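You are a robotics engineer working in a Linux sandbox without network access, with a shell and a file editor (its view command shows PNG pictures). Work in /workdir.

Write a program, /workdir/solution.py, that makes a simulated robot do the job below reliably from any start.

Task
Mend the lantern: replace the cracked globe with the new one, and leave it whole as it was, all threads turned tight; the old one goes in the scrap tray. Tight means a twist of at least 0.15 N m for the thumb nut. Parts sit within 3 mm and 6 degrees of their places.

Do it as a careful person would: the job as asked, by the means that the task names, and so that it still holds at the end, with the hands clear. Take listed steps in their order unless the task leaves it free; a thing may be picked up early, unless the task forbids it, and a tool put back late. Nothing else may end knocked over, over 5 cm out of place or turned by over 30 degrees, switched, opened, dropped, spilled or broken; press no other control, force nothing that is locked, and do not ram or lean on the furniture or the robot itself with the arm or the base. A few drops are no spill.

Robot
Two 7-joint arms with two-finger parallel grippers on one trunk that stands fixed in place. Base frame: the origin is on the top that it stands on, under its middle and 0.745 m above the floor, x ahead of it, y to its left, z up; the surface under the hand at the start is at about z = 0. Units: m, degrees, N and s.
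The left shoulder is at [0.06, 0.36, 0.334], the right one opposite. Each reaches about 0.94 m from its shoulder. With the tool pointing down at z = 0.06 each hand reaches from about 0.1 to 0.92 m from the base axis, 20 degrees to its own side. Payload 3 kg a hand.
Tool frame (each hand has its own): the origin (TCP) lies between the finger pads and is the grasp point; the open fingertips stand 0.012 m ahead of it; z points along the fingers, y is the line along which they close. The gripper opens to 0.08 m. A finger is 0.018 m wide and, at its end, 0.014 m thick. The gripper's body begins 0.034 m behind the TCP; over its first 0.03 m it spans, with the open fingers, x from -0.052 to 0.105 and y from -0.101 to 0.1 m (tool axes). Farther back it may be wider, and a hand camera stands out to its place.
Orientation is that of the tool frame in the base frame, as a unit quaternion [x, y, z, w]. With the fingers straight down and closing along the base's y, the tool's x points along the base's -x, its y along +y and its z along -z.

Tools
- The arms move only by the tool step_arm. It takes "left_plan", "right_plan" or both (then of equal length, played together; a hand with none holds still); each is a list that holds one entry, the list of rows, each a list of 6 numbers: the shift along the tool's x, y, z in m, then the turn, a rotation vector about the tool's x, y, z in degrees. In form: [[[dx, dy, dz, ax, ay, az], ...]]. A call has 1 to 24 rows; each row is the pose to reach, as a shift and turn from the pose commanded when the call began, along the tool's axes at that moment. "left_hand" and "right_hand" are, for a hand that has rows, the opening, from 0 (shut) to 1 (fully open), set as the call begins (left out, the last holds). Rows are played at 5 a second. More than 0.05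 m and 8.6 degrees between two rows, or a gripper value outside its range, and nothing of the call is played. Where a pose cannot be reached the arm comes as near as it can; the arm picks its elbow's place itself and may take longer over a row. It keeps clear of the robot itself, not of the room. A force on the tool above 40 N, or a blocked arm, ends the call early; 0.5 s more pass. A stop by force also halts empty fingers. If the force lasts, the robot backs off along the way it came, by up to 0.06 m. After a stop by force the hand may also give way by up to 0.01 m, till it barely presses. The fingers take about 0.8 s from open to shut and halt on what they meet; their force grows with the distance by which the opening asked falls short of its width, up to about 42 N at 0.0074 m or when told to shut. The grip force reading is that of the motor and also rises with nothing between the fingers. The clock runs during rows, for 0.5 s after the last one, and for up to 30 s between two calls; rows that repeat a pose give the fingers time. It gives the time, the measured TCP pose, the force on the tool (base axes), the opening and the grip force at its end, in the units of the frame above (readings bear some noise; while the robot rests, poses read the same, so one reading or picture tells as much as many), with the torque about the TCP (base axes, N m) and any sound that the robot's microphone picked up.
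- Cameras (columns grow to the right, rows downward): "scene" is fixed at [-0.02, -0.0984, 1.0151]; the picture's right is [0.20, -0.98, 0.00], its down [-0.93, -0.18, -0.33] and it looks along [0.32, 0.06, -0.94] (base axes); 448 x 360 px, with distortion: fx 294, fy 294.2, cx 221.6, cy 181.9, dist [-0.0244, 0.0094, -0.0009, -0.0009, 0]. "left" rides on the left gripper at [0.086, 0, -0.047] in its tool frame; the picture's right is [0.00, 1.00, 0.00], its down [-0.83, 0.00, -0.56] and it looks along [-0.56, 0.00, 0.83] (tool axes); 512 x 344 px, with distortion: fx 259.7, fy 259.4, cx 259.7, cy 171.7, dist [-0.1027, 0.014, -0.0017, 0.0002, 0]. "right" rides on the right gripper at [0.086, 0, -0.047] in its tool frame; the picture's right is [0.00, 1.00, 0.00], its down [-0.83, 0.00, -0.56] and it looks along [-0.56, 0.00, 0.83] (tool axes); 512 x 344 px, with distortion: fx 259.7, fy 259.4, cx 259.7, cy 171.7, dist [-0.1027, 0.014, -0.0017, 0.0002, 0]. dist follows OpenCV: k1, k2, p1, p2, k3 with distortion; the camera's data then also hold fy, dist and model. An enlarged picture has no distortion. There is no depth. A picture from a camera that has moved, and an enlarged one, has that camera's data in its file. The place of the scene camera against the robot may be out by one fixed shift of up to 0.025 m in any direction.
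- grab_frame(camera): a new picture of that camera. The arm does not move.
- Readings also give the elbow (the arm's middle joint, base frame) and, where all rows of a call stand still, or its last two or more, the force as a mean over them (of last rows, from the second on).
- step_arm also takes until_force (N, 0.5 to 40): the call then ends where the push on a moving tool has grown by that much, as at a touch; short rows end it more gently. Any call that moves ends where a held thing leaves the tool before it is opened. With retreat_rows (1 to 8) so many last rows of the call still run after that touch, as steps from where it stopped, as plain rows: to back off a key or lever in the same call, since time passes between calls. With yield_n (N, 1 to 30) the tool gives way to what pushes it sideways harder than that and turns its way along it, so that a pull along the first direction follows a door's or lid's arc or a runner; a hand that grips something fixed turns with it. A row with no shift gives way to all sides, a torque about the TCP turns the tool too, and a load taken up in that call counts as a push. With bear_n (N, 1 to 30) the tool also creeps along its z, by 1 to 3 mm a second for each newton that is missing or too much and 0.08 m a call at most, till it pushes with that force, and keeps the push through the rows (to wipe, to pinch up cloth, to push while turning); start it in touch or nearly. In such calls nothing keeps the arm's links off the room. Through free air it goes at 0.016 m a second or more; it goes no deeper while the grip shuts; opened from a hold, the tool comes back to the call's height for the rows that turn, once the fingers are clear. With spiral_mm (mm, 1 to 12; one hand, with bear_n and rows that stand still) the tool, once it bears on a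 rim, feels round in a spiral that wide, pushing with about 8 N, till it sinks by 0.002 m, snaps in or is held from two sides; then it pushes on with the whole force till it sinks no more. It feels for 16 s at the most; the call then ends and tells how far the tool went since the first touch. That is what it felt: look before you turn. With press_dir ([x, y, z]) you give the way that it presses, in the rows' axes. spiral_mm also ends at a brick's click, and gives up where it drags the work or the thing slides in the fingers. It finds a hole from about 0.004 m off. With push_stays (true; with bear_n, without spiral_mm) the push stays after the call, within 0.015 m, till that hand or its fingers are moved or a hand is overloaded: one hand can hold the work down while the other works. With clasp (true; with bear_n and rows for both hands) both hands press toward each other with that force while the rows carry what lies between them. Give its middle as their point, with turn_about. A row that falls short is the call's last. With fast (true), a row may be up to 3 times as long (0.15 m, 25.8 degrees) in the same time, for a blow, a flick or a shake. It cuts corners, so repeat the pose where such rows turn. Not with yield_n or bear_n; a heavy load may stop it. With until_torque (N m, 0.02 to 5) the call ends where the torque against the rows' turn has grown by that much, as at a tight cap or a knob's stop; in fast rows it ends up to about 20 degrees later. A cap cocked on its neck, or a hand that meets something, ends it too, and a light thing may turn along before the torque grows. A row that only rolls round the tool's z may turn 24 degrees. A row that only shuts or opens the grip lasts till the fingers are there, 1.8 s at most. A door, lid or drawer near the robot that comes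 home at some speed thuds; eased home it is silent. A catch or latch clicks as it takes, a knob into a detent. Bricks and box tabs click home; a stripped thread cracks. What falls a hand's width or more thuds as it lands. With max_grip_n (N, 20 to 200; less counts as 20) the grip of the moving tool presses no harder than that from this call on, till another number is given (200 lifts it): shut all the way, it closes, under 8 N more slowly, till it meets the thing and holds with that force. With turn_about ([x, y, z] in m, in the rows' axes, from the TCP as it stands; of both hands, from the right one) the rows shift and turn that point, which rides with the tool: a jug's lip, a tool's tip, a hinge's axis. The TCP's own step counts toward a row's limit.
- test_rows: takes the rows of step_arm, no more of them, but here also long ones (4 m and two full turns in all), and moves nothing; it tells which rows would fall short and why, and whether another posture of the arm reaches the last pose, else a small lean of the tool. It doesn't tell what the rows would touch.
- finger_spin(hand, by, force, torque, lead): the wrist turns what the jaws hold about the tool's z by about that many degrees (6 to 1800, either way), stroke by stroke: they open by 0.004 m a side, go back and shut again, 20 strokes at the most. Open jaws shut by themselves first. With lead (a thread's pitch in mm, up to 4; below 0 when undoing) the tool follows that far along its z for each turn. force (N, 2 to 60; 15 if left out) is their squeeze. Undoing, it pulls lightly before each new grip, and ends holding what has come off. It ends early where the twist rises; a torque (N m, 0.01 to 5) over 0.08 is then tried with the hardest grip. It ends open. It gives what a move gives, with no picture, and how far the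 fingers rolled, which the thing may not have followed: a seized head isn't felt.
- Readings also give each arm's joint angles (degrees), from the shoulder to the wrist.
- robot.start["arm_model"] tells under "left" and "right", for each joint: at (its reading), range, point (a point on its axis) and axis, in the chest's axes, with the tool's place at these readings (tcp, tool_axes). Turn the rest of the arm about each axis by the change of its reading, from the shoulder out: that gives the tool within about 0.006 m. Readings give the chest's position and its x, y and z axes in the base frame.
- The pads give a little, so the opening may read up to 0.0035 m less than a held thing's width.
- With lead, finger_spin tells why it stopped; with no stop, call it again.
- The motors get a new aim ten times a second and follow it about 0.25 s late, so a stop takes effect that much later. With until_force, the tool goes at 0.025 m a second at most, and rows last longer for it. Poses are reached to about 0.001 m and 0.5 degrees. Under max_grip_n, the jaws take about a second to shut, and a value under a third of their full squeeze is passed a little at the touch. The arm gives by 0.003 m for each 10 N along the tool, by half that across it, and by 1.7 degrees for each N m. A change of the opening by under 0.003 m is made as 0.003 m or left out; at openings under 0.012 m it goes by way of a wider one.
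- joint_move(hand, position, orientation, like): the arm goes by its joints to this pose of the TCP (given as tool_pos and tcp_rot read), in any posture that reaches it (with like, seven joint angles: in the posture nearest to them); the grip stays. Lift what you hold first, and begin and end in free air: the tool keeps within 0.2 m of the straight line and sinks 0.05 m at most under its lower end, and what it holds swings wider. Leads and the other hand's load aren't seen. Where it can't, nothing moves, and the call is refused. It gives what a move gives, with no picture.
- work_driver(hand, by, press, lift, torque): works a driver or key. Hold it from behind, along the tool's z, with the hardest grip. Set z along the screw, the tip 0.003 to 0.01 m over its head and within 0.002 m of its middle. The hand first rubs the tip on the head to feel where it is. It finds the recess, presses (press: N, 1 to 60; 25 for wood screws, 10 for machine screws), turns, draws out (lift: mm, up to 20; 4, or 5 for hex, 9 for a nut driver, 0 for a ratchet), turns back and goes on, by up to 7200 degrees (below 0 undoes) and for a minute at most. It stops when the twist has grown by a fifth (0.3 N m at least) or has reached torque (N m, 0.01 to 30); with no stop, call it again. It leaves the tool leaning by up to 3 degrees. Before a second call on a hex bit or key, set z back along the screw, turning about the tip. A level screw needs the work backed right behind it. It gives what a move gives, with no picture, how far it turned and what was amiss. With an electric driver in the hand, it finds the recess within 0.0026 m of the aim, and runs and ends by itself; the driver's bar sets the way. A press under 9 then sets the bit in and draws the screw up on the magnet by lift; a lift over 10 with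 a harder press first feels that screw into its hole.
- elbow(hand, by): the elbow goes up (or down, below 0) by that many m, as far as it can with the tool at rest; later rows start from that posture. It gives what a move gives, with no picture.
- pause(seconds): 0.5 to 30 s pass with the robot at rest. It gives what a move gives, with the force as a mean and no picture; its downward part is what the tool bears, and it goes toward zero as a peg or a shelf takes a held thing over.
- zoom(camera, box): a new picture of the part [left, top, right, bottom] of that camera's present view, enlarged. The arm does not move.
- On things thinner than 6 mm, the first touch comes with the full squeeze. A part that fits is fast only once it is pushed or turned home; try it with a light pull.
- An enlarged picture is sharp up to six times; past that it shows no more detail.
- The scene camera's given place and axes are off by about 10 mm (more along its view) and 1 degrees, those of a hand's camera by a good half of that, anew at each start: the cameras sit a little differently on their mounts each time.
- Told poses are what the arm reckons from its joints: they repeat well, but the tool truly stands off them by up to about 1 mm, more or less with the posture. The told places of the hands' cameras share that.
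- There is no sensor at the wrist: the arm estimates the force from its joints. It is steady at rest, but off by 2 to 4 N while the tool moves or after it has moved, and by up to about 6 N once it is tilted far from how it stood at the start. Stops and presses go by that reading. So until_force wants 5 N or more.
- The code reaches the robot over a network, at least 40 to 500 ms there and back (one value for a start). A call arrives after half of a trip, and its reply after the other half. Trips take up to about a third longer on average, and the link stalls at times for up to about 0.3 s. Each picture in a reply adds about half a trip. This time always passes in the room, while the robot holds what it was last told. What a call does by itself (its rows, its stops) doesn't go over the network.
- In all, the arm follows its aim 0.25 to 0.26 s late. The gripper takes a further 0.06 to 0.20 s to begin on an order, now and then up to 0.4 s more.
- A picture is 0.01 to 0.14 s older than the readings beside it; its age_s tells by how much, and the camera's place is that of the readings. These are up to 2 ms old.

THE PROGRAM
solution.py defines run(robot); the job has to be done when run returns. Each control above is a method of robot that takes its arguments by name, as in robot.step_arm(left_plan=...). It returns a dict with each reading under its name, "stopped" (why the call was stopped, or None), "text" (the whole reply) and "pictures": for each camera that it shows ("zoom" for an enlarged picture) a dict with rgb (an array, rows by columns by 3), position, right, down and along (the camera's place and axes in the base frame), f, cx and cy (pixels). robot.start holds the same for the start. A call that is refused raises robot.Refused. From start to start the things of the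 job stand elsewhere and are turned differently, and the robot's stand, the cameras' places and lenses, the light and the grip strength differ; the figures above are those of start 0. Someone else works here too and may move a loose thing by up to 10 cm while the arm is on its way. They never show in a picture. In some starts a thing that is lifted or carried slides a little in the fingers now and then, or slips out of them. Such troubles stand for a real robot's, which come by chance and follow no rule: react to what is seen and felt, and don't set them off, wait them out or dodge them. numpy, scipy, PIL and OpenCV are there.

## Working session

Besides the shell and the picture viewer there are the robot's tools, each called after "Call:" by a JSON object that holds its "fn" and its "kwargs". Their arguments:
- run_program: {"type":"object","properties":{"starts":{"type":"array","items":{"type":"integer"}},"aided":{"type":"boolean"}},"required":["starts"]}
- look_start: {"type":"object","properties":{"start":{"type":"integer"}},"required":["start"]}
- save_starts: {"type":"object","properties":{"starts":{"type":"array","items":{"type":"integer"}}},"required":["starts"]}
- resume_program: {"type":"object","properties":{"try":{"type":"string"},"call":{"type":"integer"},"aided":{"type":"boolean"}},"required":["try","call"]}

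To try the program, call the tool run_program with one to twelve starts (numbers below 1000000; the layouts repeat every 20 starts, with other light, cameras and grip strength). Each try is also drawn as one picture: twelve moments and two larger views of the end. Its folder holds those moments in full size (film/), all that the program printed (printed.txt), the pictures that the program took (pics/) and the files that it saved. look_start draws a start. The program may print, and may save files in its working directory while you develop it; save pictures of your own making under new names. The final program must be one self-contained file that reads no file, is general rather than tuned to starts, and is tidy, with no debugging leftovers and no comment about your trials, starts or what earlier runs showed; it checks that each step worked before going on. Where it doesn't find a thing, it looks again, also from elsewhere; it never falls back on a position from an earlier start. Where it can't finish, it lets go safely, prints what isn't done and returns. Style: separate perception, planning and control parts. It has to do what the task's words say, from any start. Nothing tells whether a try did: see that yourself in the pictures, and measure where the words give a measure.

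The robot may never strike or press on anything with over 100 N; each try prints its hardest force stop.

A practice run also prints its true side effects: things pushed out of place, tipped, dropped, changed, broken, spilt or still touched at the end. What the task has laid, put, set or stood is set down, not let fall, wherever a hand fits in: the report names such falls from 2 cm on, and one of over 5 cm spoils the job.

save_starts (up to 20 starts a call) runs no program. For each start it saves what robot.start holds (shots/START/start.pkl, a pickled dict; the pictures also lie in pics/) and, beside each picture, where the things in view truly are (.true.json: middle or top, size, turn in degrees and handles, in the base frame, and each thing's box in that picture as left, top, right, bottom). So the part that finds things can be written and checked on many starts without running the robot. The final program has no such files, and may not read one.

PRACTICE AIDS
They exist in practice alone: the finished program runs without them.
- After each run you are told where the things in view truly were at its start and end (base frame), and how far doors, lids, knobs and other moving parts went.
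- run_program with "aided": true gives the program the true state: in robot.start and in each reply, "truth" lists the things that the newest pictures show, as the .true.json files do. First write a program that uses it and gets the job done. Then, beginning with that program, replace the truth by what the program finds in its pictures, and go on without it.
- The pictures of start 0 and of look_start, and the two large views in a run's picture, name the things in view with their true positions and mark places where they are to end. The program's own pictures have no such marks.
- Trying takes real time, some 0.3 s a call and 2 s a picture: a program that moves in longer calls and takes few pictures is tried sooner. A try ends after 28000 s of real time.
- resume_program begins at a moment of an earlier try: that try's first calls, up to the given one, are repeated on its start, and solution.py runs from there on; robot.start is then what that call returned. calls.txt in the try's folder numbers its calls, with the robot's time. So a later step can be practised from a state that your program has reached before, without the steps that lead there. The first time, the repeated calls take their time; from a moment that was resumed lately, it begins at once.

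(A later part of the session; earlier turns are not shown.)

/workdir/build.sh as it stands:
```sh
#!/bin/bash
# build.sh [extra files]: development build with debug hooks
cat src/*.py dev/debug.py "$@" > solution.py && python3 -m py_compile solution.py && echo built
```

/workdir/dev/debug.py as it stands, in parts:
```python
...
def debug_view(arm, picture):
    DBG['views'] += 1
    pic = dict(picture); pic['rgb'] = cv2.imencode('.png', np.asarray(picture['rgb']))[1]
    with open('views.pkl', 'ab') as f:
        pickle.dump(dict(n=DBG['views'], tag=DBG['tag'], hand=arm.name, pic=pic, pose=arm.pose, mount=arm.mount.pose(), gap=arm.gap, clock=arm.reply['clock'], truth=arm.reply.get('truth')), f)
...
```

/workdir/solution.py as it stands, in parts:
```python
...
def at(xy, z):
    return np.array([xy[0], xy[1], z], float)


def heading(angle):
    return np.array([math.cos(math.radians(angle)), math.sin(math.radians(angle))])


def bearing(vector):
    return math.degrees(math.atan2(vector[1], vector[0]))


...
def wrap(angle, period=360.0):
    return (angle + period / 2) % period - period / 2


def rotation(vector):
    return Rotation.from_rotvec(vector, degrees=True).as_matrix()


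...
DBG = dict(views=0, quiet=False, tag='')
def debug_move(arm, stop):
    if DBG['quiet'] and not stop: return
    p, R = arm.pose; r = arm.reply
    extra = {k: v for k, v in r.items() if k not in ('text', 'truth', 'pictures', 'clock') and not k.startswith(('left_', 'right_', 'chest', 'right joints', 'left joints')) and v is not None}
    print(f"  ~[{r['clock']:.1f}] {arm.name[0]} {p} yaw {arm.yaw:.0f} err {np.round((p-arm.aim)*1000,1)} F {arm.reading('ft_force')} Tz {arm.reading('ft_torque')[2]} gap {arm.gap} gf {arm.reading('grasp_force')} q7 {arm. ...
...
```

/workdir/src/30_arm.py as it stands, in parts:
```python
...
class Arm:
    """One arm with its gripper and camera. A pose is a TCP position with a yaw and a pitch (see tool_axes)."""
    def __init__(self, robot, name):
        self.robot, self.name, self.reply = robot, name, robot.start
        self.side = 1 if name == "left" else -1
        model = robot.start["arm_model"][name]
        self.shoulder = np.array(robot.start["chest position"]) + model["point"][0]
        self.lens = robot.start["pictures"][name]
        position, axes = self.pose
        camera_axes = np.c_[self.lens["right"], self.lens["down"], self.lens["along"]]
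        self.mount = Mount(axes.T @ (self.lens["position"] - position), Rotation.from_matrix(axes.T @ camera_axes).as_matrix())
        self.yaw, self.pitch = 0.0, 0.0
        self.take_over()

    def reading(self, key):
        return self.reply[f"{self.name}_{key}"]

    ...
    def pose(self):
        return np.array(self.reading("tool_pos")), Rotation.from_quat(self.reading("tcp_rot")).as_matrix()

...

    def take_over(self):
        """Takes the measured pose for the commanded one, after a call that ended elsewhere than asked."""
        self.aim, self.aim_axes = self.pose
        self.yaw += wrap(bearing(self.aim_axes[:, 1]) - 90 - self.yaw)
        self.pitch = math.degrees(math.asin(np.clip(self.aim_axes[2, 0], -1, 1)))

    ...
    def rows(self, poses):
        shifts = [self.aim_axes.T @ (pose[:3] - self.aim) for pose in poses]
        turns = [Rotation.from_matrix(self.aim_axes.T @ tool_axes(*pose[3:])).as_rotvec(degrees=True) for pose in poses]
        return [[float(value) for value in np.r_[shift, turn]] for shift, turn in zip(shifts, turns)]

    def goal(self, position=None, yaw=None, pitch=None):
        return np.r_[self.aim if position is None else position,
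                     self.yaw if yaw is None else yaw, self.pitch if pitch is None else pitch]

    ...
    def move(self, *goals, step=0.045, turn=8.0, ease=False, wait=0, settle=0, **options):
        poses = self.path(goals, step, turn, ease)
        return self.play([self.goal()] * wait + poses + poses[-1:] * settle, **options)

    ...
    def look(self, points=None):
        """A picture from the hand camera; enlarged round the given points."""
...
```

View /workdir/my/a.png

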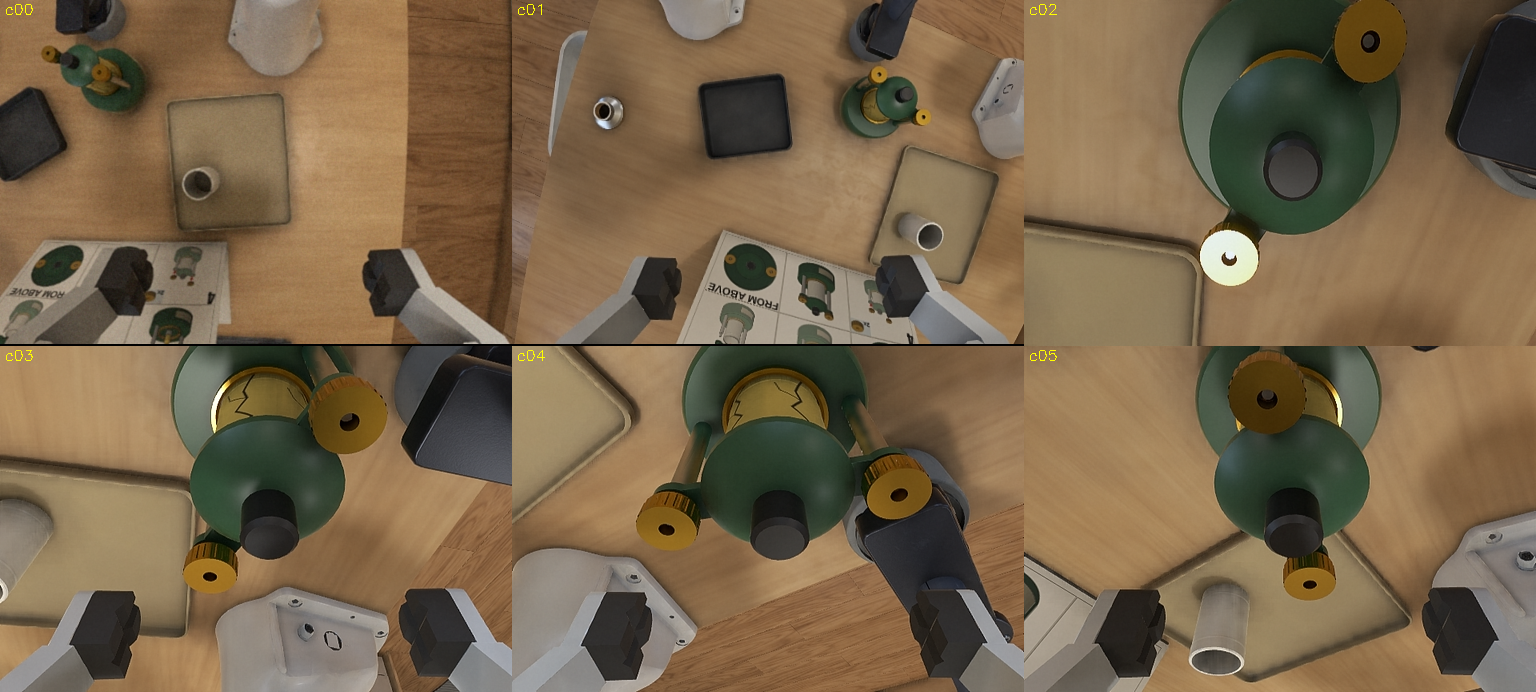

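```bash
cd /workdir; grep -n -B2 -A3 test_rows runs/003_start9/solution.py | head -30; grep -i -m5 "row" runs/003_start9/printed.txt | cut -c1-700
python3 - <<'E'
import re
s=open('/workdir/src/30_arm.py').read()
s=s.replace('''        model = robot.start["arm_model"][name]
        self.shoulder = np.array(robot.start["chest position"]) + model["point"][0]
''','''        self.model, self.chest = robot.start["arm_model"][name], np.array(robot.start["chest position"])
        self.shoulder = (self.chest + self.model["point"][0])[:2]
''')
s=s.replace('''        self.yaw, self.pitch = 0.0, 0.0
        self.take_over()
''','''        self.parked = False
        self.take_over()
''')
s=s.replace('''        self.yaw += wrap(bearing(self.aim_axes[:, 1]) - 90 - self.yaw)
''','''        rough = self.azimuth(self.aim) + self.side * self.reading("joint angles")[6]
        self.yaw = rough + wrap(bearing(self.aim_axes[:, 1]) - 90 - rough)
''')
s=s.replace('''    def take_over(self):''','''    def azimuth(self, position):
        return bearing(position[:2] - self.shoulder)

    def take_over(self):''')
s+='''
    def posture(self, angles):
        """Goes by the joints to a posture."""
        position, axes = np.array(self.model["tcp"]), np.array(self.model["tool_axes"])
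        for joint in reversed(range(7)):
            turn = rotation(np.array(self.model["axis"][joint]) * (angles[joint] - self.model["at"][joint]))
            position, axes = self.model["point"][joint] + turn @ (position - self.model["point"][joint]), turn @ axes
        self.reply = self.robot.joint_move(hand=self.name, position=(self.chest + position).tolist(),
                                           orientation=Rotation.from_matrix(axes).as_quat().tolist(),
                                           like=[float(angle) for angle in angles])
        debug_move(self, self.reply["stopped"])  # DEBUG
        self.take_over()
'''
open('/workdir/src/30_arm.py','w').write(s)
E
cat > dev/p1.py <<'E'

def run(robot):
    arms={n:Arm(robot,n) for n in ('left','right')}
    T={}
    def upd(r):
        for o in r.get('truth',[]):
            if 'centre' in o: T[o['name']]=o
    upd(robot.start)
    for a in arms.values():
        a.move(a.goal(at(a.aim,max(a.aim[2],0.42))))
    def park(a,q1):
        a.posture([q1,0,-q1-45,105,0,75,-45]); print('parked',a.name,a.reading('joint angles'),a.pose[0],a.reply['clock'])
    def unpark(a):
        a.posture([5,-30,0,125,0,115,0]); print('unparked',a.name,a.reading('joint angles'),a.pose[0],a.yaw,a.pitch,a.reply['clock'])
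    def test(a,tag,goals):
        r=robot.test_rows(**{a.name+'_plan':[a.rows(goals)]})
        print(tag,{k:v for k,v in r.items() if k not in('pictures','truth','text')},'|',r['text'][:500])
    L,R=arms['left'],arms['right']
    for a in (R,L):
        unpark(a); DBG['tag']='survey'; a.look(); upd(robot.pause(seconds=0.5)); 
    for a,b in ((L,R),(R,L)):
        lan=np.array(T['lantern base']['centre'][:2]); ly=T['lantern base']['yaw']
        park(b,-b.side*b.azimuth(lan)); unpark(a)
        az=a.azimuth(lan)
        a.move(a.goal(at(a.shoulder+0.42*heading(az*0.7),0.40),az*0.7-a.side*10,30)); DBG['tag']='survey'; a.look(); upd(robot.pause(seconds=0.5))
        a.move(a.goal(at(a.shoulder+0.42*heading(az*0.7),0.30),az*0.7-a.side*45,0))
        for sg in (1,-1):
            n=lan+sg*0.048*heading(ly)
            for flip in (0,180):
                mid=a.azimuth(n)-a.side*45
                y=mid+wrap(ly+flip-mid)
                inward=np.dot(-heading(y),lan-n)>0
                test(a,f'{a.name} nut {n} yaw {y:.0f} q7 {a.side*(y-a.azimuth(n)):.0f} inward {inward}',[a.goal(at(n,0.25),(y+a.yaw)/2,0),a.goal(at(n,0.22),y,0),a.goal(at(n,0.149),y,0),a.goal(at(n,0.149),y+40,0),a.goal(at(n,0.149),y-40,0)])
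        for flip in (0,180):
            mid=a.azimuth(lan)-a.side*45; y=mid+wrap(ly+flip-mid)
            test(a,f'{a.name} globe yaw {y:.0f}',[a.goal(at(lan,0.25),(y+a.yaw)/2,0),a.goal(at(lan,0.22),y,0),a.goal(at(lan,0.117),y,0)])
        for nm in ('scrap tray','new globe'):
            if nm in T:
                p=np.array(T[nm]['centre'][:2]); y=a.azimuth(p)
                test(a,f'{a.name} {nm} {p}',[a.goal(at(p,0.24),y,0),a.goal(at(p,0.068),y,0)])
        y=a.azimuth(np.zeros(2))
        test(a,f'{a.name} mast',[a.goal(at([x,0],0.22),-90*a.side,0) for x in (0.2,0.16,0.14,0.13,0.12,0.11,0.1,0.09,0.08,0.06)])
        a.move(a.goal(at(a.shoulder+0.42*heading(az*0.5),0.42),az*0.5,0))
    print(robot.pause(seconds=0.5)['text'])
E
./build.sh dev/p1.py
```

```text
53-    print(rep.keys())
54-    rep=R.take(robot.grab_frame(camera=h)); print(rep['text'], rep.keys())
55:    print(robot.test_rows(right_plan=[[[0,0,0.1,0,0,0],[0,1.0,0.1,0,0,0]]]))
56-    R.move(h,[L[0],L[1],0.22],down(yaw+90))
57-    R.take(robot.grab_frame(camera=h))
58-    Rr=down(yaw+90)
{'stopped': None, 'text': 'right hand would fall short: row 2 (row 2: the arm is stretched; short by 0.633 m and 0.0 degrees; no clear posture reaches the last pose from here)', 'right hand would fall short': 'row 2 (row 2: the arm is stretched; short by 0.633 m and 0.0 degrees; no clear posture reaches the last pose from here)', 'truth': [{'name': 'lantern base', 'centre': [0.373, -0.001, 0.071], 'size': [0.12, 0.12, 0.141], 'yaw': -92.0, 'tilt': 0, 'foot_top_z': [0.0, 0.141]}, {'name': 'new globe', 'centre': [0.255, 0.252, 0.042], 'size': [0.056, 0.056, 0.075], 'yaw': -175.0, 'tilt': 0, 'foot_top_z': [0.004, 0.079]}, {'name': 'lantern hood', 'centre': [0.373, -0.001, 0.143], 'size': [0.118
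built
```

Call:
{"fn": "run_program", "kwargs": {"starts": [4,1,0], "aided": true}}

```text
start 4: the program ran to its end; ended at 43 s after 41 calls; force stops 0; side effects: none; picture: runs/012_start4/film.png
truly, at the start (base frame, m): lantern base middle [0.206, -0.2, 0.071], turned -55.0 degrees; new globe middle [0.258, 0.1, 0.042], turned 72.0 degrees; lantern hood middle [0.206, -0.2, 0.143], turned -55.0 degrees; thumb nut middle [0.179, -0.161, 0.139], turned -55.0 degrees; thumb nut middle [0.233, -0.24, 0.139], turned -55.0 degrees; cracked globe middle [0.206, -0.2, 0.09], turned -55.0 degrees; scrap tray top [0.291, -0.405, 0.004], turned -105.0 degrees; leaflet middle [0.537, -0.245, 0.133], turned -83.0 degrees; small tier middle [0.33, -0.67, 0.013], turned -93.0 degrees; folded red shorts middle [0.846, 0.157, 0.024], turned 91.0 degrees; blue pyjama shorts middle [0.846, -0.201, 0.034], its own corners (two of the hem, then the upper outer ends) [[0.892, -0.211, 0.001], [0.883, -0.082, 0.001], [0.779, -0.083, 0.006], [0.753, -0.231, 0.002]], the middle of its top edge [0.826, -0.125, 0.001], 18% lying open; scrap tray middle [0.291, -0.405, 0.015], turned -105.0 degrees; folded grey shorts middle [0.853, 0.171, 0.008], turned 89.0 degrees
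truly, at the end (base frame, m): lantern base middle [0.206, -0.2, 0.071], turned -55.0 degrees; new globe middle [0.258, 0.1, 0.042], turned 72.0 degrees; lantern hood middle [0.206, -0.2, 0.143], turned -55.0 degrees; thumb nut middle [0.179, -0.161, 0.139], turned -55.0 degrees; thumb nut middle [0.233, -0.24, 0.139], turned -55.0 degrees; cracked globe middle [0.206, -0.2, 0.09], turned -55.0 degrees; scrap tray top [0.291, -0.405, 0.004], turned -105.0 degrees; leaflet middle [0.537, -0.245, 0.133], turned -83.0 degrees
ight hand would fall short: row 2, 3 (row 2: the arm would meet the robot's body; short by 0.028 m and 60.0 degrees; another posture of the arm reaches the last pose)
right globe yaw 125 {'stopped': None, 'right hand would fall short': 'row 2, 3 (row 2: joint 2, 4 at its end (1 is at the shoulder); short by 0.03 m and 23.0 degrees; another posture of the arm reaches the last pose)'} | right hand would fall short: row 2, 3 (row 2: joint 2, 4 at its end (1 is at the shoulder); short by 0.03 m and 23.0 degrees; another posture of the arm reaches the last pose)
right scrap tray [ 0.291 -0.405] {'stopped': None, 'right hand would fall short': "row 2 (row 2: the arm would meet the robot's body; short by 0.163 m and 0.0 degrees; another posture of the arm reaches the last pose)"} | right hand would fall short: row 2 (row 2: the arm would meet the robot's body; short by 0.163 m and 0.0 degrees; another posture of the arm reaches the last pose)
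right new globe [0.258 0.1  ] {'stopped': None, 'every row is in reach': ''} | every row is in reach
right mast {'stopped': None, 'right hand would fall short': "row 9, 10 (row 9: the arm would meet the robot's body; short by 0.005 m and 0.0 degrees; no clear posture reaches the last pose from here; it does with the tool turned by [-21.0, 21.0, 0.0] degrees about the base axes)"} | right hand would fall short: row 9, 10 (row 9: the arm would meet the robot's body; short by 0.005 m and 0.0 degrees; no clear posture reaches the last pose from here; it does with the tool turned by [-21.0, 21.0, 0.0] degrees about the base axes)
  ~[41.9] r [ 0.444  -0.1897  0.4207] yaw 24 err [-0.1  0.9  0.7] F [0.9, 0.6, -0.6] Tz -0.03 gap 0.0799 gf 0.0 q7 -4.0 
clock: 43.1
left_tool_pos: [0.4583, 0.7576, 0.4234]
left_tcp_rot: [0.0, 1.0, -0.002, 0.002]
left_ft_force: [1.8, -1.5, 0.1]
left_mean force: [1.75, -1.5, 0.06]
left_ft_torque: [-0.13, 0.11, -0.02]
left_finger_gap: 0.0799
left_grasp_force: 0.1
left_joint angles: [61.6, -0.2, -106.6, 104.9, 0.1, 75.1, -45.1]
left_elbow: [0.118, 0.4189, 0.65]
right_tool_pos: [0.444, -0.1894, 0.4204]
right_tcp_rot: [-0.208, 0.978, 0.001, 0.001]
right_ft_force: [0.8, 0.5, -0.5]
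right_mean force: [0.8, 0.55, -0.56]
right_ft_torque: [-0.04, -0.15, -0.03]
right_finger_gap: 0.0799
right_grasp_force: 0.1
right_joint angles: [11.9, -25.6, 10.2, 131.3, 4.6, 73.9, -4.2]
right_elbow: [-0.0051, -0.3589, 0.6541]
chest position: [-0.0001, -0.0002, 0.3341]
chest axes: [[1.0, 0.0, 0.0], [0.0, 1.0, 0.0], [0.0, 0.0, 1.0]]

start 1: the program ran to its end; ended at 41 s after 40 calls; force stops 0; side effects: none; picture: runs/012_start1/film.png
truly, at the start (base frame, m): lantern base middle [0.145, 0.04, 0.071], turned -111.0 degrees; new globe middle [0.342, 0.221, 0.042], turned -135.0 degrees; lantern hood middle [0.145, 0.04, 0.143], turned -111.0 degrees; thumb nut middle [0.162, 0.085, 0.139], turned -111.0 degrees; thumb nut middle [0.127, -0.005, 0.139], turned -111.0 degrees; cracked globe middle [0.145, 0.04, 0.09], turned -111.0 degrees; scrap tray top [0.246, -0.189, 0.004], turned -63.0 degrees; leaflet middle [0.573, 0.054, 0.133], turned -89.0 degrees; blue pyjama shorts middle [0.846, -0.001, 0.034], its own corners (two of the hem, then the upper outer ends) [[0.892, -0.011, 0.001], [0.883, 0.118, 0.001], [0.779, 0.117, 0.006], [0.753, -0.031, 0.002]], the middle of its top edge [0.826, 0.075, 0.001], 18% lying open; parts tray middle [0.307, 0.268, 0.008], turned -86.0 degrees
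truly, at the end (base frame, m): lantern base middle [0.145, 0.04, 0.071], turned -111.0 degrees; new globe middle [0.342, 0.221, 0.042], turned -135.0 degrees; lantern hood middle [0.145, 0.04, 0.143], turned -111.0 degrees; thumb nut middle [0.162, 0.085, 0.139], turned -111.0 degrees; thumb nut middle [0.127, -0.005, 0.139], turned -111.0 degrees; cracked globe middle [0.145, 0.04, 0.09], turned -111.0 degrees; scrap tray top [0.246, -0.189, 0.004], turned -63.0 degrees; leaflet middle [0.573, 0.054, 0.133], turned -89.0 degrees; scrap tray middle [0.246, -0.189, 0.015], turned -63.0 degrees
ose)
right nut [ 0.1278 -0.0048] yaw 69 q7 10 inward False {'stopped': None, 'every row is in reach': ''} | every row is in reach
right nut [0.1622 0.0848] yaw 249 q7 -172 inward False {'stopped': None, 'every row is in reach': ''} | every row is in reach
right nut [0.1622 0.0848] yaw 69 q7 8 inward True {'stopped': None, 'every row is in reach': ''} | every row is in reach
right globe yaw 249 {'stopped': None, 'every row is in reach': ''} | every row is in reach
right globe yaw 69 {'stopped': None, 'every row is in reach': ''} | every row is in reach
right scrap tray [ 0.246 -0.189] {'stopped': None, 'right hand would fall short': 'row 2 (row 2: joint 2, 4 at its end (1 is at the shoulder); short by 0.096 m and 0.0 degrees; another posture of the arm reaches the last pose)'} | right hand would fall short: row 2 (row 2: joint 2, 4 at its end (1 is at the shoulder); short by 0.096 m and 0.0 degrees; another posture of the arm reaches the last pose)
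right new globe [0.342 0.221] {'stopped': None, 'every row is in reach': ''} | every row is in reach
right mast {'stopped': None, 'right hand would fall short': "row 9, 10 (row 9: the arm would meet the robot's body; short by 0.004 m and 0.0 degrees; no clear posture reaches the last pose from here; it does with the tool turned by [-21.0, 21.0, 0.0] degrees about the base axes)"} | right hand would fall short: row 9, 10 (row 9: the arm would meet the robot's body; short by 0.004 m and 0.0 degrees; no clear posture reaches the last pose from here; it does with the tool turned by [-21.0, 21.0, 0.0] degrees about the base axes)
  ~[40.2] r [ 0.3859 -0.0951  0.4204] yaw 39 err [-0.6  0.5  0.4] F [1.4, -0.6, -1.6] Tz -0.15 gap 0.08 gf 0.1 q7 -6.8 
clock: 41.3
left_tool_pos: [0.4582, 0.7573, 0.4235]
left_tcp_rot: [0.001, 1.0, 0.0, -0.003]
left_ft_force: [-0.7, 0.2, 0.2]
left_mean force: [-0.69, 0.17, 0.21]
left_ft_torque: [-0.09, -0.08, 0.11]
left_finger_gap: 0.08
left_grasp_force: 0.0
left_joint angles: [58.9, -0.3, -103.7, 104.8, -0.5, 75.3, -44.7]
left_elbow: [0.1179, 0.4191, 0.6502]
right_tool_pos: [0.3857, -0.0948, 0.42]
right_tcp_rot: [-0.335, 0.942, 0.0, 0.002]
right_ft_force: [1.5, -0.5, -1.5]
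right_mean force: [1.4, -0.56, -1.49]
right_ft_torque: [0.1, 0.26, -0.15]
right_finger_gap: 0.08
right_grasp_force: 0.0
right_joint angles: [18.9, -26.6, 17.1, 131.4, 7.8, 74.1, -6.9]
right_elbow: [-0.0151, -0.36, 0.6519]
chest position: [0.0001, 0.0, 0.334]
chest axes: [[1.0, 0.0, 0.0], [0.0, 1.0, 0.0], [0.0, 0.0, 1.0]]

start 0: the program ran to its end; ended at 48 s after 41 calls; force stops 0; side effects: none; picture: runs/012_start0/film.png
truly, at the start (base frame, m): lantern base middle [0.147, -0.097, 0.071], turned -145.0 degrees; new globe middle [0.246, 0.237, 0.042], turned 124.0 degrees; lantern hood middle [0.147, -0.097, 0.143], turned -145.0 degrees; thumb nut middle [0.187, -0.069, 0.139], turned -145.0 degrees; thumb nut middle [0.108, -0.124, 0.139], turned -145.0 degrees; scrap tray top [0.305, -0.3, 0.004], turned -107.0 degrees; leaflet middle [0.579, -0.187, 0.133], turned -80.0 degrees; small tier middle [0.33, -0.57, 0.013], turned -93.0 degrees; blue pyjama shorts middle [0.846, -0.101, 0.034], its own corners (two of the hem, then the upper outer ends) [[0.892, -0.111, 0.001], [0.883, 0.018, 0.001], [0.779, 0.017, 0.006], [0.753, -0.131, 0.002]], the middle of its top edge [0.826, -0.025, 0.001], 18% lying open; scrap tray middle [0.305, -0.3, 0.015], turned -107.0 degrees
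truly, at the end (base frame, m): lantern base middle [0.147, -0.097, 0.071], turned -145.0 degrees; new globe middle [0.246, 0.237, 0.042], turned 124.0 degrees; lantern hood middle [0.147, -0.097, 0.143], turned -145.0 degrees; thumb nut middle [0.187, -0.069, 0.139], turned -145.0 degrees; thumb nut middle [0.108, -0.124, 0.139], turned -145.0 degrees; cracked globe middle [0.147, -0.097, 0.09], turned -145.0 degrees; scrap tray top [0.305, -0.3, 0.004], turned -107.0 degrees; leaflet middle [0.579, -0.187, 0.133], turned -80.0 degrees
 4, 5 (row 3: joint 2, 4 at its end (1 is at the shoulder); short by 0.058 m and 0.0 degrees; another posture of the arm reaches the last pose)
right nut [ 0.1863 -0.0695] yaw 215 q7 -148 inward False {'stopped': None, 'every row is in reach': ''} | every row is in reach
right nut [ 0.1863 -0.0695] yaw 35 q7 32 inward True {'stopped': None, 'every row is in reach': ''} | every row is in reach
right globe yaw 215 {'stopped': None, 'every row is in reach': ''} | every row is in reach
right globe yaw 35 {'stopped': None, 'every row is in reach': ''} | every row is in reach
right scrap tray [ 0.305 -0.3  ] {'stopped': None, 'right hand would fall short': "row 2 (row 2: the arm would meet the robot's body; short by 0.122 m and 0.0 degrees; another posture of the arm reaches the last pose)"} | right hand would fall short: row 2 (row 2: the arm would meet the robot's body; short by 0.122 m and 0.0 degrees; another posture of the arm reaches the last pose)
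right new globe [0.246 0.237] {'stopped': None, 'every row is in reach': ''} | every row is in reach
right mast {'stopped': None, 'right hand would fall short': "row 10 (row 10: the arm would meet the robot's body; short by 0.023 m and 0.0 degrees; no clear posture reaches the last pose from here; it does with the tool turned by [-21.0, 21.0, 0.0] degrees about the base axes)"} | right hand would fall short: row 10 (row 10: the arm would meet the robot's body; short by 0.023 m and 0.0 degrees; no clear posture reaches the last pose from here; it does with the tool turned by [-21.0, 21.0, 0.0] degrees about the base axes)
  ~[46.5] r [ 0.4007 -0.1142  0.4206] yaw 36 err [ 0.2 -0.2  0.6] F [-0.4, -1.4, -0.8] Tz -0.12 gap 0.08 gf 0.1 q7 -6.5 
clock: 47.7
left_tool_pos: [0.4582, 0.7577, 0.4236]
left_tcp_rot: [0.001, 1.0, -0.002, 0.002]
left_ft_force: [0.1, -0.2, 1.6]
left_mean force: [0.14, -0.18, 1.72]
left_ft_torque: [0.14, 0.0, 0.12]
left_finger_gap: 0.08
left_grasp_force: 0.0
left_joint angles: [65.3, 0.0, -110.4, 105.0, 0.3, 75.0, -45.2]
left_elbow: [0.118, 0.4178, 0.65]
right_tool_pos: [0.4008, -0.114, 0.4208]
right_tcp_rot: [-0.31, 0.951, 0.001, 0.001]
right_ft_force: [-0.3, -1.6, -0.4]
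right_mean force: [-0.34, -1.59, -0.46]
right_ft_torque: [-0.06, 0.09, -0.07]
right_finger_gap: 0.08
right_grasp_force: 0.0
right_joint angles: [17.6, -26.3, 15.3, 131.3, 7.2, 74.1, -6.7]
right_elbow: [-0.0121, -0.3601, 0.653]
chest position: [0.0001, 0.0, 0.334]
chest axes: [[1.0, 0.0, 0.0], [0.0, 1.0, 0.0], [0.0, 0.0, 1.0]]
```

```bash
cd /workdir; for s in 4 1 0; do echo == $s; grep -E "^(left|right) |parked" runs/012_start$s/printed.txt | sed -E "s/\{'stopped.*\} \|//; s/\(1 is at the shoulder\)//; s/hand would fall short//" | cut -c1-230; done
```

```text
== 4
unparked right [4.8, -30.2, 0.1, 125.1, 0.0, 114.9, -0.1] [ 0.3344 -0.3363  0.4746] 5.007062795848998 29.940423214662616 3.9
unparked left [4.9, -30.2, 0.0, 125.1, 0.1, 114.8, 0.2] [0.3345 0.336  0.4749] -4.864645557146385 29.686193891676172 7.7
parked right [44.8, -2.2, -88.8, 105.0, -2.1, 75.0, -43.7] [ 0.4576 -0.7581  0.4238] 12.6
unparked left [4.9, -30.1, 0.1, 125.1, 0.1, 114.9, 0.2] [0.3347 0.3358 0.4747] -4.8634102017409875 29.796806657809533 13.6
left nut [ 0.2335 -0.2393] yaw -55 q7 19 inward True  every row is in reach
left nut [ 0.2335 -0.2393] yaw -235 q7 -161 inward False  every row is in reach
left nut [ 0.1785 -0.1607] yaw -55 q7 22 inward False  every row is in reach
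left nut [ 0.1785 -0.1607] yaw -235 q7 -158 inward True  every row is in reach
left globe yaw -55  every row is in reach
left globe yaw -235  every row is in reach
left scrap tray [ 0.291 -0.405]  left : row 1, 2 (row 1: the arm would meet the other arm; short by 0.023 m and 1.0 degrees; another posture of the arm reaches the last pose)
left new globe [0.258 0.1  ]  every row is in reach
left mast  left : row 9, 10 (row 9: the arm would meet the robot's body; short by 0.005 m and 0.0 degrees; no clear posture reaches the last pose from here; it does with the tool turned by [0.0, 30.0, 0.0] degrees about the base a
parked left [61.7, -0.2, -106.7, 104.9, 0.1, 75.1, -45.1] [0.4577 0.7583 0.4237] 28.0
unparked right [4.8, -30.0, 0.0, 125.1, 0.0, 114.9, -0.1] [ 0.3349 -0.3366  0.4738] 4.946505447038079 30.04135125767415 31.4
right nut [ 0.2335 -0.2393] yaw -55 q7 90 inward True  right : row 1, 2, 3, 4, 5 (row 1: the arm would meet the robot's body; short by 0.01 m and 3.0 degrees; another posture of the arm reaches the last pose)
right nut [ 0.2335 -0.2393] yaw 125 q7 -90 inward False  right : row 1, 2, 3, 4, 5 (row 1: joint 4 at its end ; short by 0.008 m and 1.0 degrees; another posture of the arm reaches the last pose)
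right nut [ 0.1785 -0.1607] yaw -55 q7 114 inward False  right : row 3, 4, 5 (row 3: joint 2, 4 at its end ; short by 0.072 m and 0.0 degrees; another posture of the arm reaches the last pose)
right nut [ 0.1785 -0.1607] yaw 125 q7 -66 inward True  right : row 3, 4, 5 (row 3: joint 2, 4 at its end ; short by 0.072 m and 0.0 degrees; another posture of the arm reaches the last pose)
right globe yaw -55  right : row 2, 3 (row 2: the arm would meet the robot's body; short by 0.028 m and 60.0 degrees; another posture of the arm reaches the last pose)
right globe yaw 125  right : row 2, 3 (row 2: joint 2, 4 at its end ; short by 0.03 m and 23.0 degrees; another posture of the arm reaches the last pose)
right scrap tray [ 0.291 -0.405]  right : row 2 (row 2: the arm would meet the robot's body; short by 0.163 m and 0.0 degrees; another posture of the arm reaches the last pose)
right new globe [0.258 0.1  ]  every row is in reach
right mast  right : row 9, 10 (row 9: the arm would meet the robot's body; short by 0.005 m and 0.0 degrees; no clear posture reaches the last pose from here; it does with the tool turned by [-21.0, 21.0, 0.0] degrees about the ba
== 1
unparked right [4.8, -30.0, 0.0, 125.0, 0.0, 115.1, 0.0] [ 0.3347 -0.3368  0.4749] 4.835935728952136 30.042777598590533 3.9
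unparked left [5.6, -29.9, -0.5, 124.8, -0.1, 115.2, 0.3] [0.3348 0.3358 0.4748] -4.974849518566178 30.15674455926548 6.8
parked right [64.8, 0.4, -110.0, 105.2, 0.3, 74.8, -45.0] [ 0.4577 -0.7578  0.4232] 12.0
unparked left [5.6, -29.8, -0.5, 124.8, -0.1, 115.3, 0.3] [0.3347 0.336  0.4746] -4.978308767994299 30.297113744926154 12.8
left nut [ 0.1278 -0.0048] yaw -111 q7 -32 inward True  every row is in reach
left nut [ 0.1278 -0.0048] yaw -291 q7 -212 inward False  left : row 3, 4 (row 3: the arm would meet the robot's body; short by 0.024 m and 0.0 degrees; another posture of the arm reaches the last pose)
left nut [0.1622 0.0848] yaw -111 q7 -41 inward False  every row is in reach
left nut [0.1622 0.0848] yaw -291 q7 -221 inward True  every row is in reach
left globe yaw -111  every row is in reach
left globe yaw -291  every row is in reach
left new globe [0.342 0.221]  every row is in reach
left mast  left : row 9, 10 (row 9: the arm would meet the robot's body; short by 0.004 m and 0.0 degrees; no clear posture reaches the last pose from here; it does with the tool turned by [0.0, 30.0, 0.0] degrees about the base a
parked left [59.0, -0.2, -103.8, 104.8, -0.4, 75.3, -44.8] [0.458  0.7575 0.4238] 26.9
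unparked right [4.8, -30.0, 0.1, 125.0, -0.1, 115.0, -0.1] [ 0.3351 -0.3365  0.4746] 5.007062795849007 29.940423214662616 30.7
right nut [ 0.1278 -0.0048] yaw 249 q7 -170 inward True  right : row 4 (row 4: the arm would meet the robot's body; short by 0.0 m and 4.0 degrees; another posture of the arm reaches the last pose)
right nut [ 0.1278 -0.0048] yaw 69 q7 10 inward False  every row is in reach
right nut [0.1622 0.0848] yaw 249 q7 -172 inward False  every row is in reach
right nut [0.1622 0.0848] yaw 69 q7 8 inward True  every row is in reach
right globe yaw 249  every row is in reach
right globe yaw 69  every row is in reach
right scrap tray [ 0.246 -0.189]  right : row 2 (row 2: joint 2, 4 at its end ; short by 0.096 m and 0.0 degrees; another posture of the arm reaches the last pose)
right new globe [0.342 0.221]  every row is in reach
right mast  right : row 9, 10 (row 9: the arm would meet the robot's body; short by 0.004 m and 0.0 degrees; no clear posture reaches the last pose from here; it does with the tool turned by [-21.0, 21.0, 0.0] degrees about the ba
== 0
unparked right [4.8, -30.1, 0.2, 125.0, 0.0, 115.0, -0.3] [ 0.3348 -0.3358  0.4748] 5.198703919237469 29.93286049354501 3.9
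unparked left [4.8, -30.1, 0.1, 125.1, -0.1, 114.9, -0.3] [0.3348 0.3364 0.4741] -5.228270209634371 29.93792060968483 7.7
parked right [65.4, -0.2, -110.2, 104.9, -0.3, 75.1, -44.8] [ 0.4585 -0.7579  0.4231] 13.3
unparked left [4.9, -29.9, 0.1, 125.0, -0.1, 115.0, -0.2] [0.3353 0.336  0.4741] -5.25784557591912 29.94291473591598 14.3
left nut [ 0.1077 -0.1245] yaw -145 q7 -61 inward True  every row is in reach
left nut [ 0.1077 -0.1245] yaw 35 q7 119 inward False  left : row 4, 5 (row 4: the arm would meet the robot's body; short by 0.0 m and 22.0 degrees; another posture of the arm reaches the last pose)
left nut [ 0.1863 -0.0695] yaw -145 q7 -71 inward False  every row is in reach
left nut [ 0.1863 -0.0695] yaw 35 q7 109 inward True  every row is in reach
left globe yaw -145  every row is in reach
left globe yaw 35  every row is in reach
left scrap tray [ 0.305 -0.3  ]  every row is in reach
left new globe [0.246 0.237]  left : row 2 (row 2: joint 2, 4 at its end ; short by 0.171 m and 0.0 degrees; another posture of the arm reaches the last pose)
left mast  left : row 10 (row 10: the arm would meet the robot's body; short by 0.023 m and 0.0 degrees; no clear posture reaches the last pose from here; it does with the tool turned by [0.0, 30.0, 0.0] degrees about the base axe
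parked left [65.4, 0.3, -110.6, 105.2, 0.6, 74.9, -45.4] [0.4577 0.7575 0.4234] 30.8
unparked right [5.0, -30.0, 0.0, 125.0, 0.0, 115.1, 0.1] [ 0.3344 -0.3359  0.4742] 5.004623567179426 30.16154171909101 34.9
right nut [ 0.1077 -0.1245] yaw 215 q7 -136 inward True  right : row 3, 4, 5 (row 3: joint 2, 4 at its end ; short by 0.058 m and 0.0 degrees; another posture of the arm reaches the last pose)
right nut [ 0.1077 -0.1245] yaw 35 q7 44 inward False  right : row 3, 4, 5 (row 3: joint 2, 4 at its end ; short by 0.058 m and 0.0 degrees; another posture of the arm reaches the last pose)
right nut [ 0.1863 -0.0695] yaw 215 q7 -148 inward False  every row is in reach
right nut [ 0.1863 -0.0695] yaw 35 q7 32 inward True  every row is in reach
right globe yaw 215  every row is in reach
right globe yaw 35  every row is in reach
right scrap tray [ 0.305 -0.3  ]  right : row 2 (row 2: the arm would meet the robot's body; short by 0.122 m and 0.0 degrees; another posture of the arm reaches the last pose)
right new globe [0.246 0.237]  every row is in reach
right mast  right : row 10 (row 10: the arm would meet the robot's body; short by 0.023 m and 0.0 degrees; no clear posture reaches the last pose from here; it does with the tool turned by [-21.0, 21.0, 0.0] degrees about the base
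```

```bash
cd /workdir
cat > dev/s1.py <<'E'

def run(robot):
    arms={n:Arm(robot,n) for n in ('left','right')}
    L,R=arms['left'],arms['right']
    for a in arms.values():
        if a.aim[2]<0.40: a.move(a.goal(at(a.aim,0.42)))
    R.posture([45,0,-100,105,0,75,-45])
    L.posture([5,-30,0,125,0,115,0])
    for y in (0.33,0.06,-0.2):
        L.move(L.goal(np.array([0.35,y,0.45]),0,30),settle=1)
        r=robot.grab_frame(camera='left'); L.reply=dict(L.reply,truth=r['truth']); DBG['tag']='survey'; debug_view(L,r['pictures']['left'])
E
./build.sh dev/s1.py
```

```text
built
```

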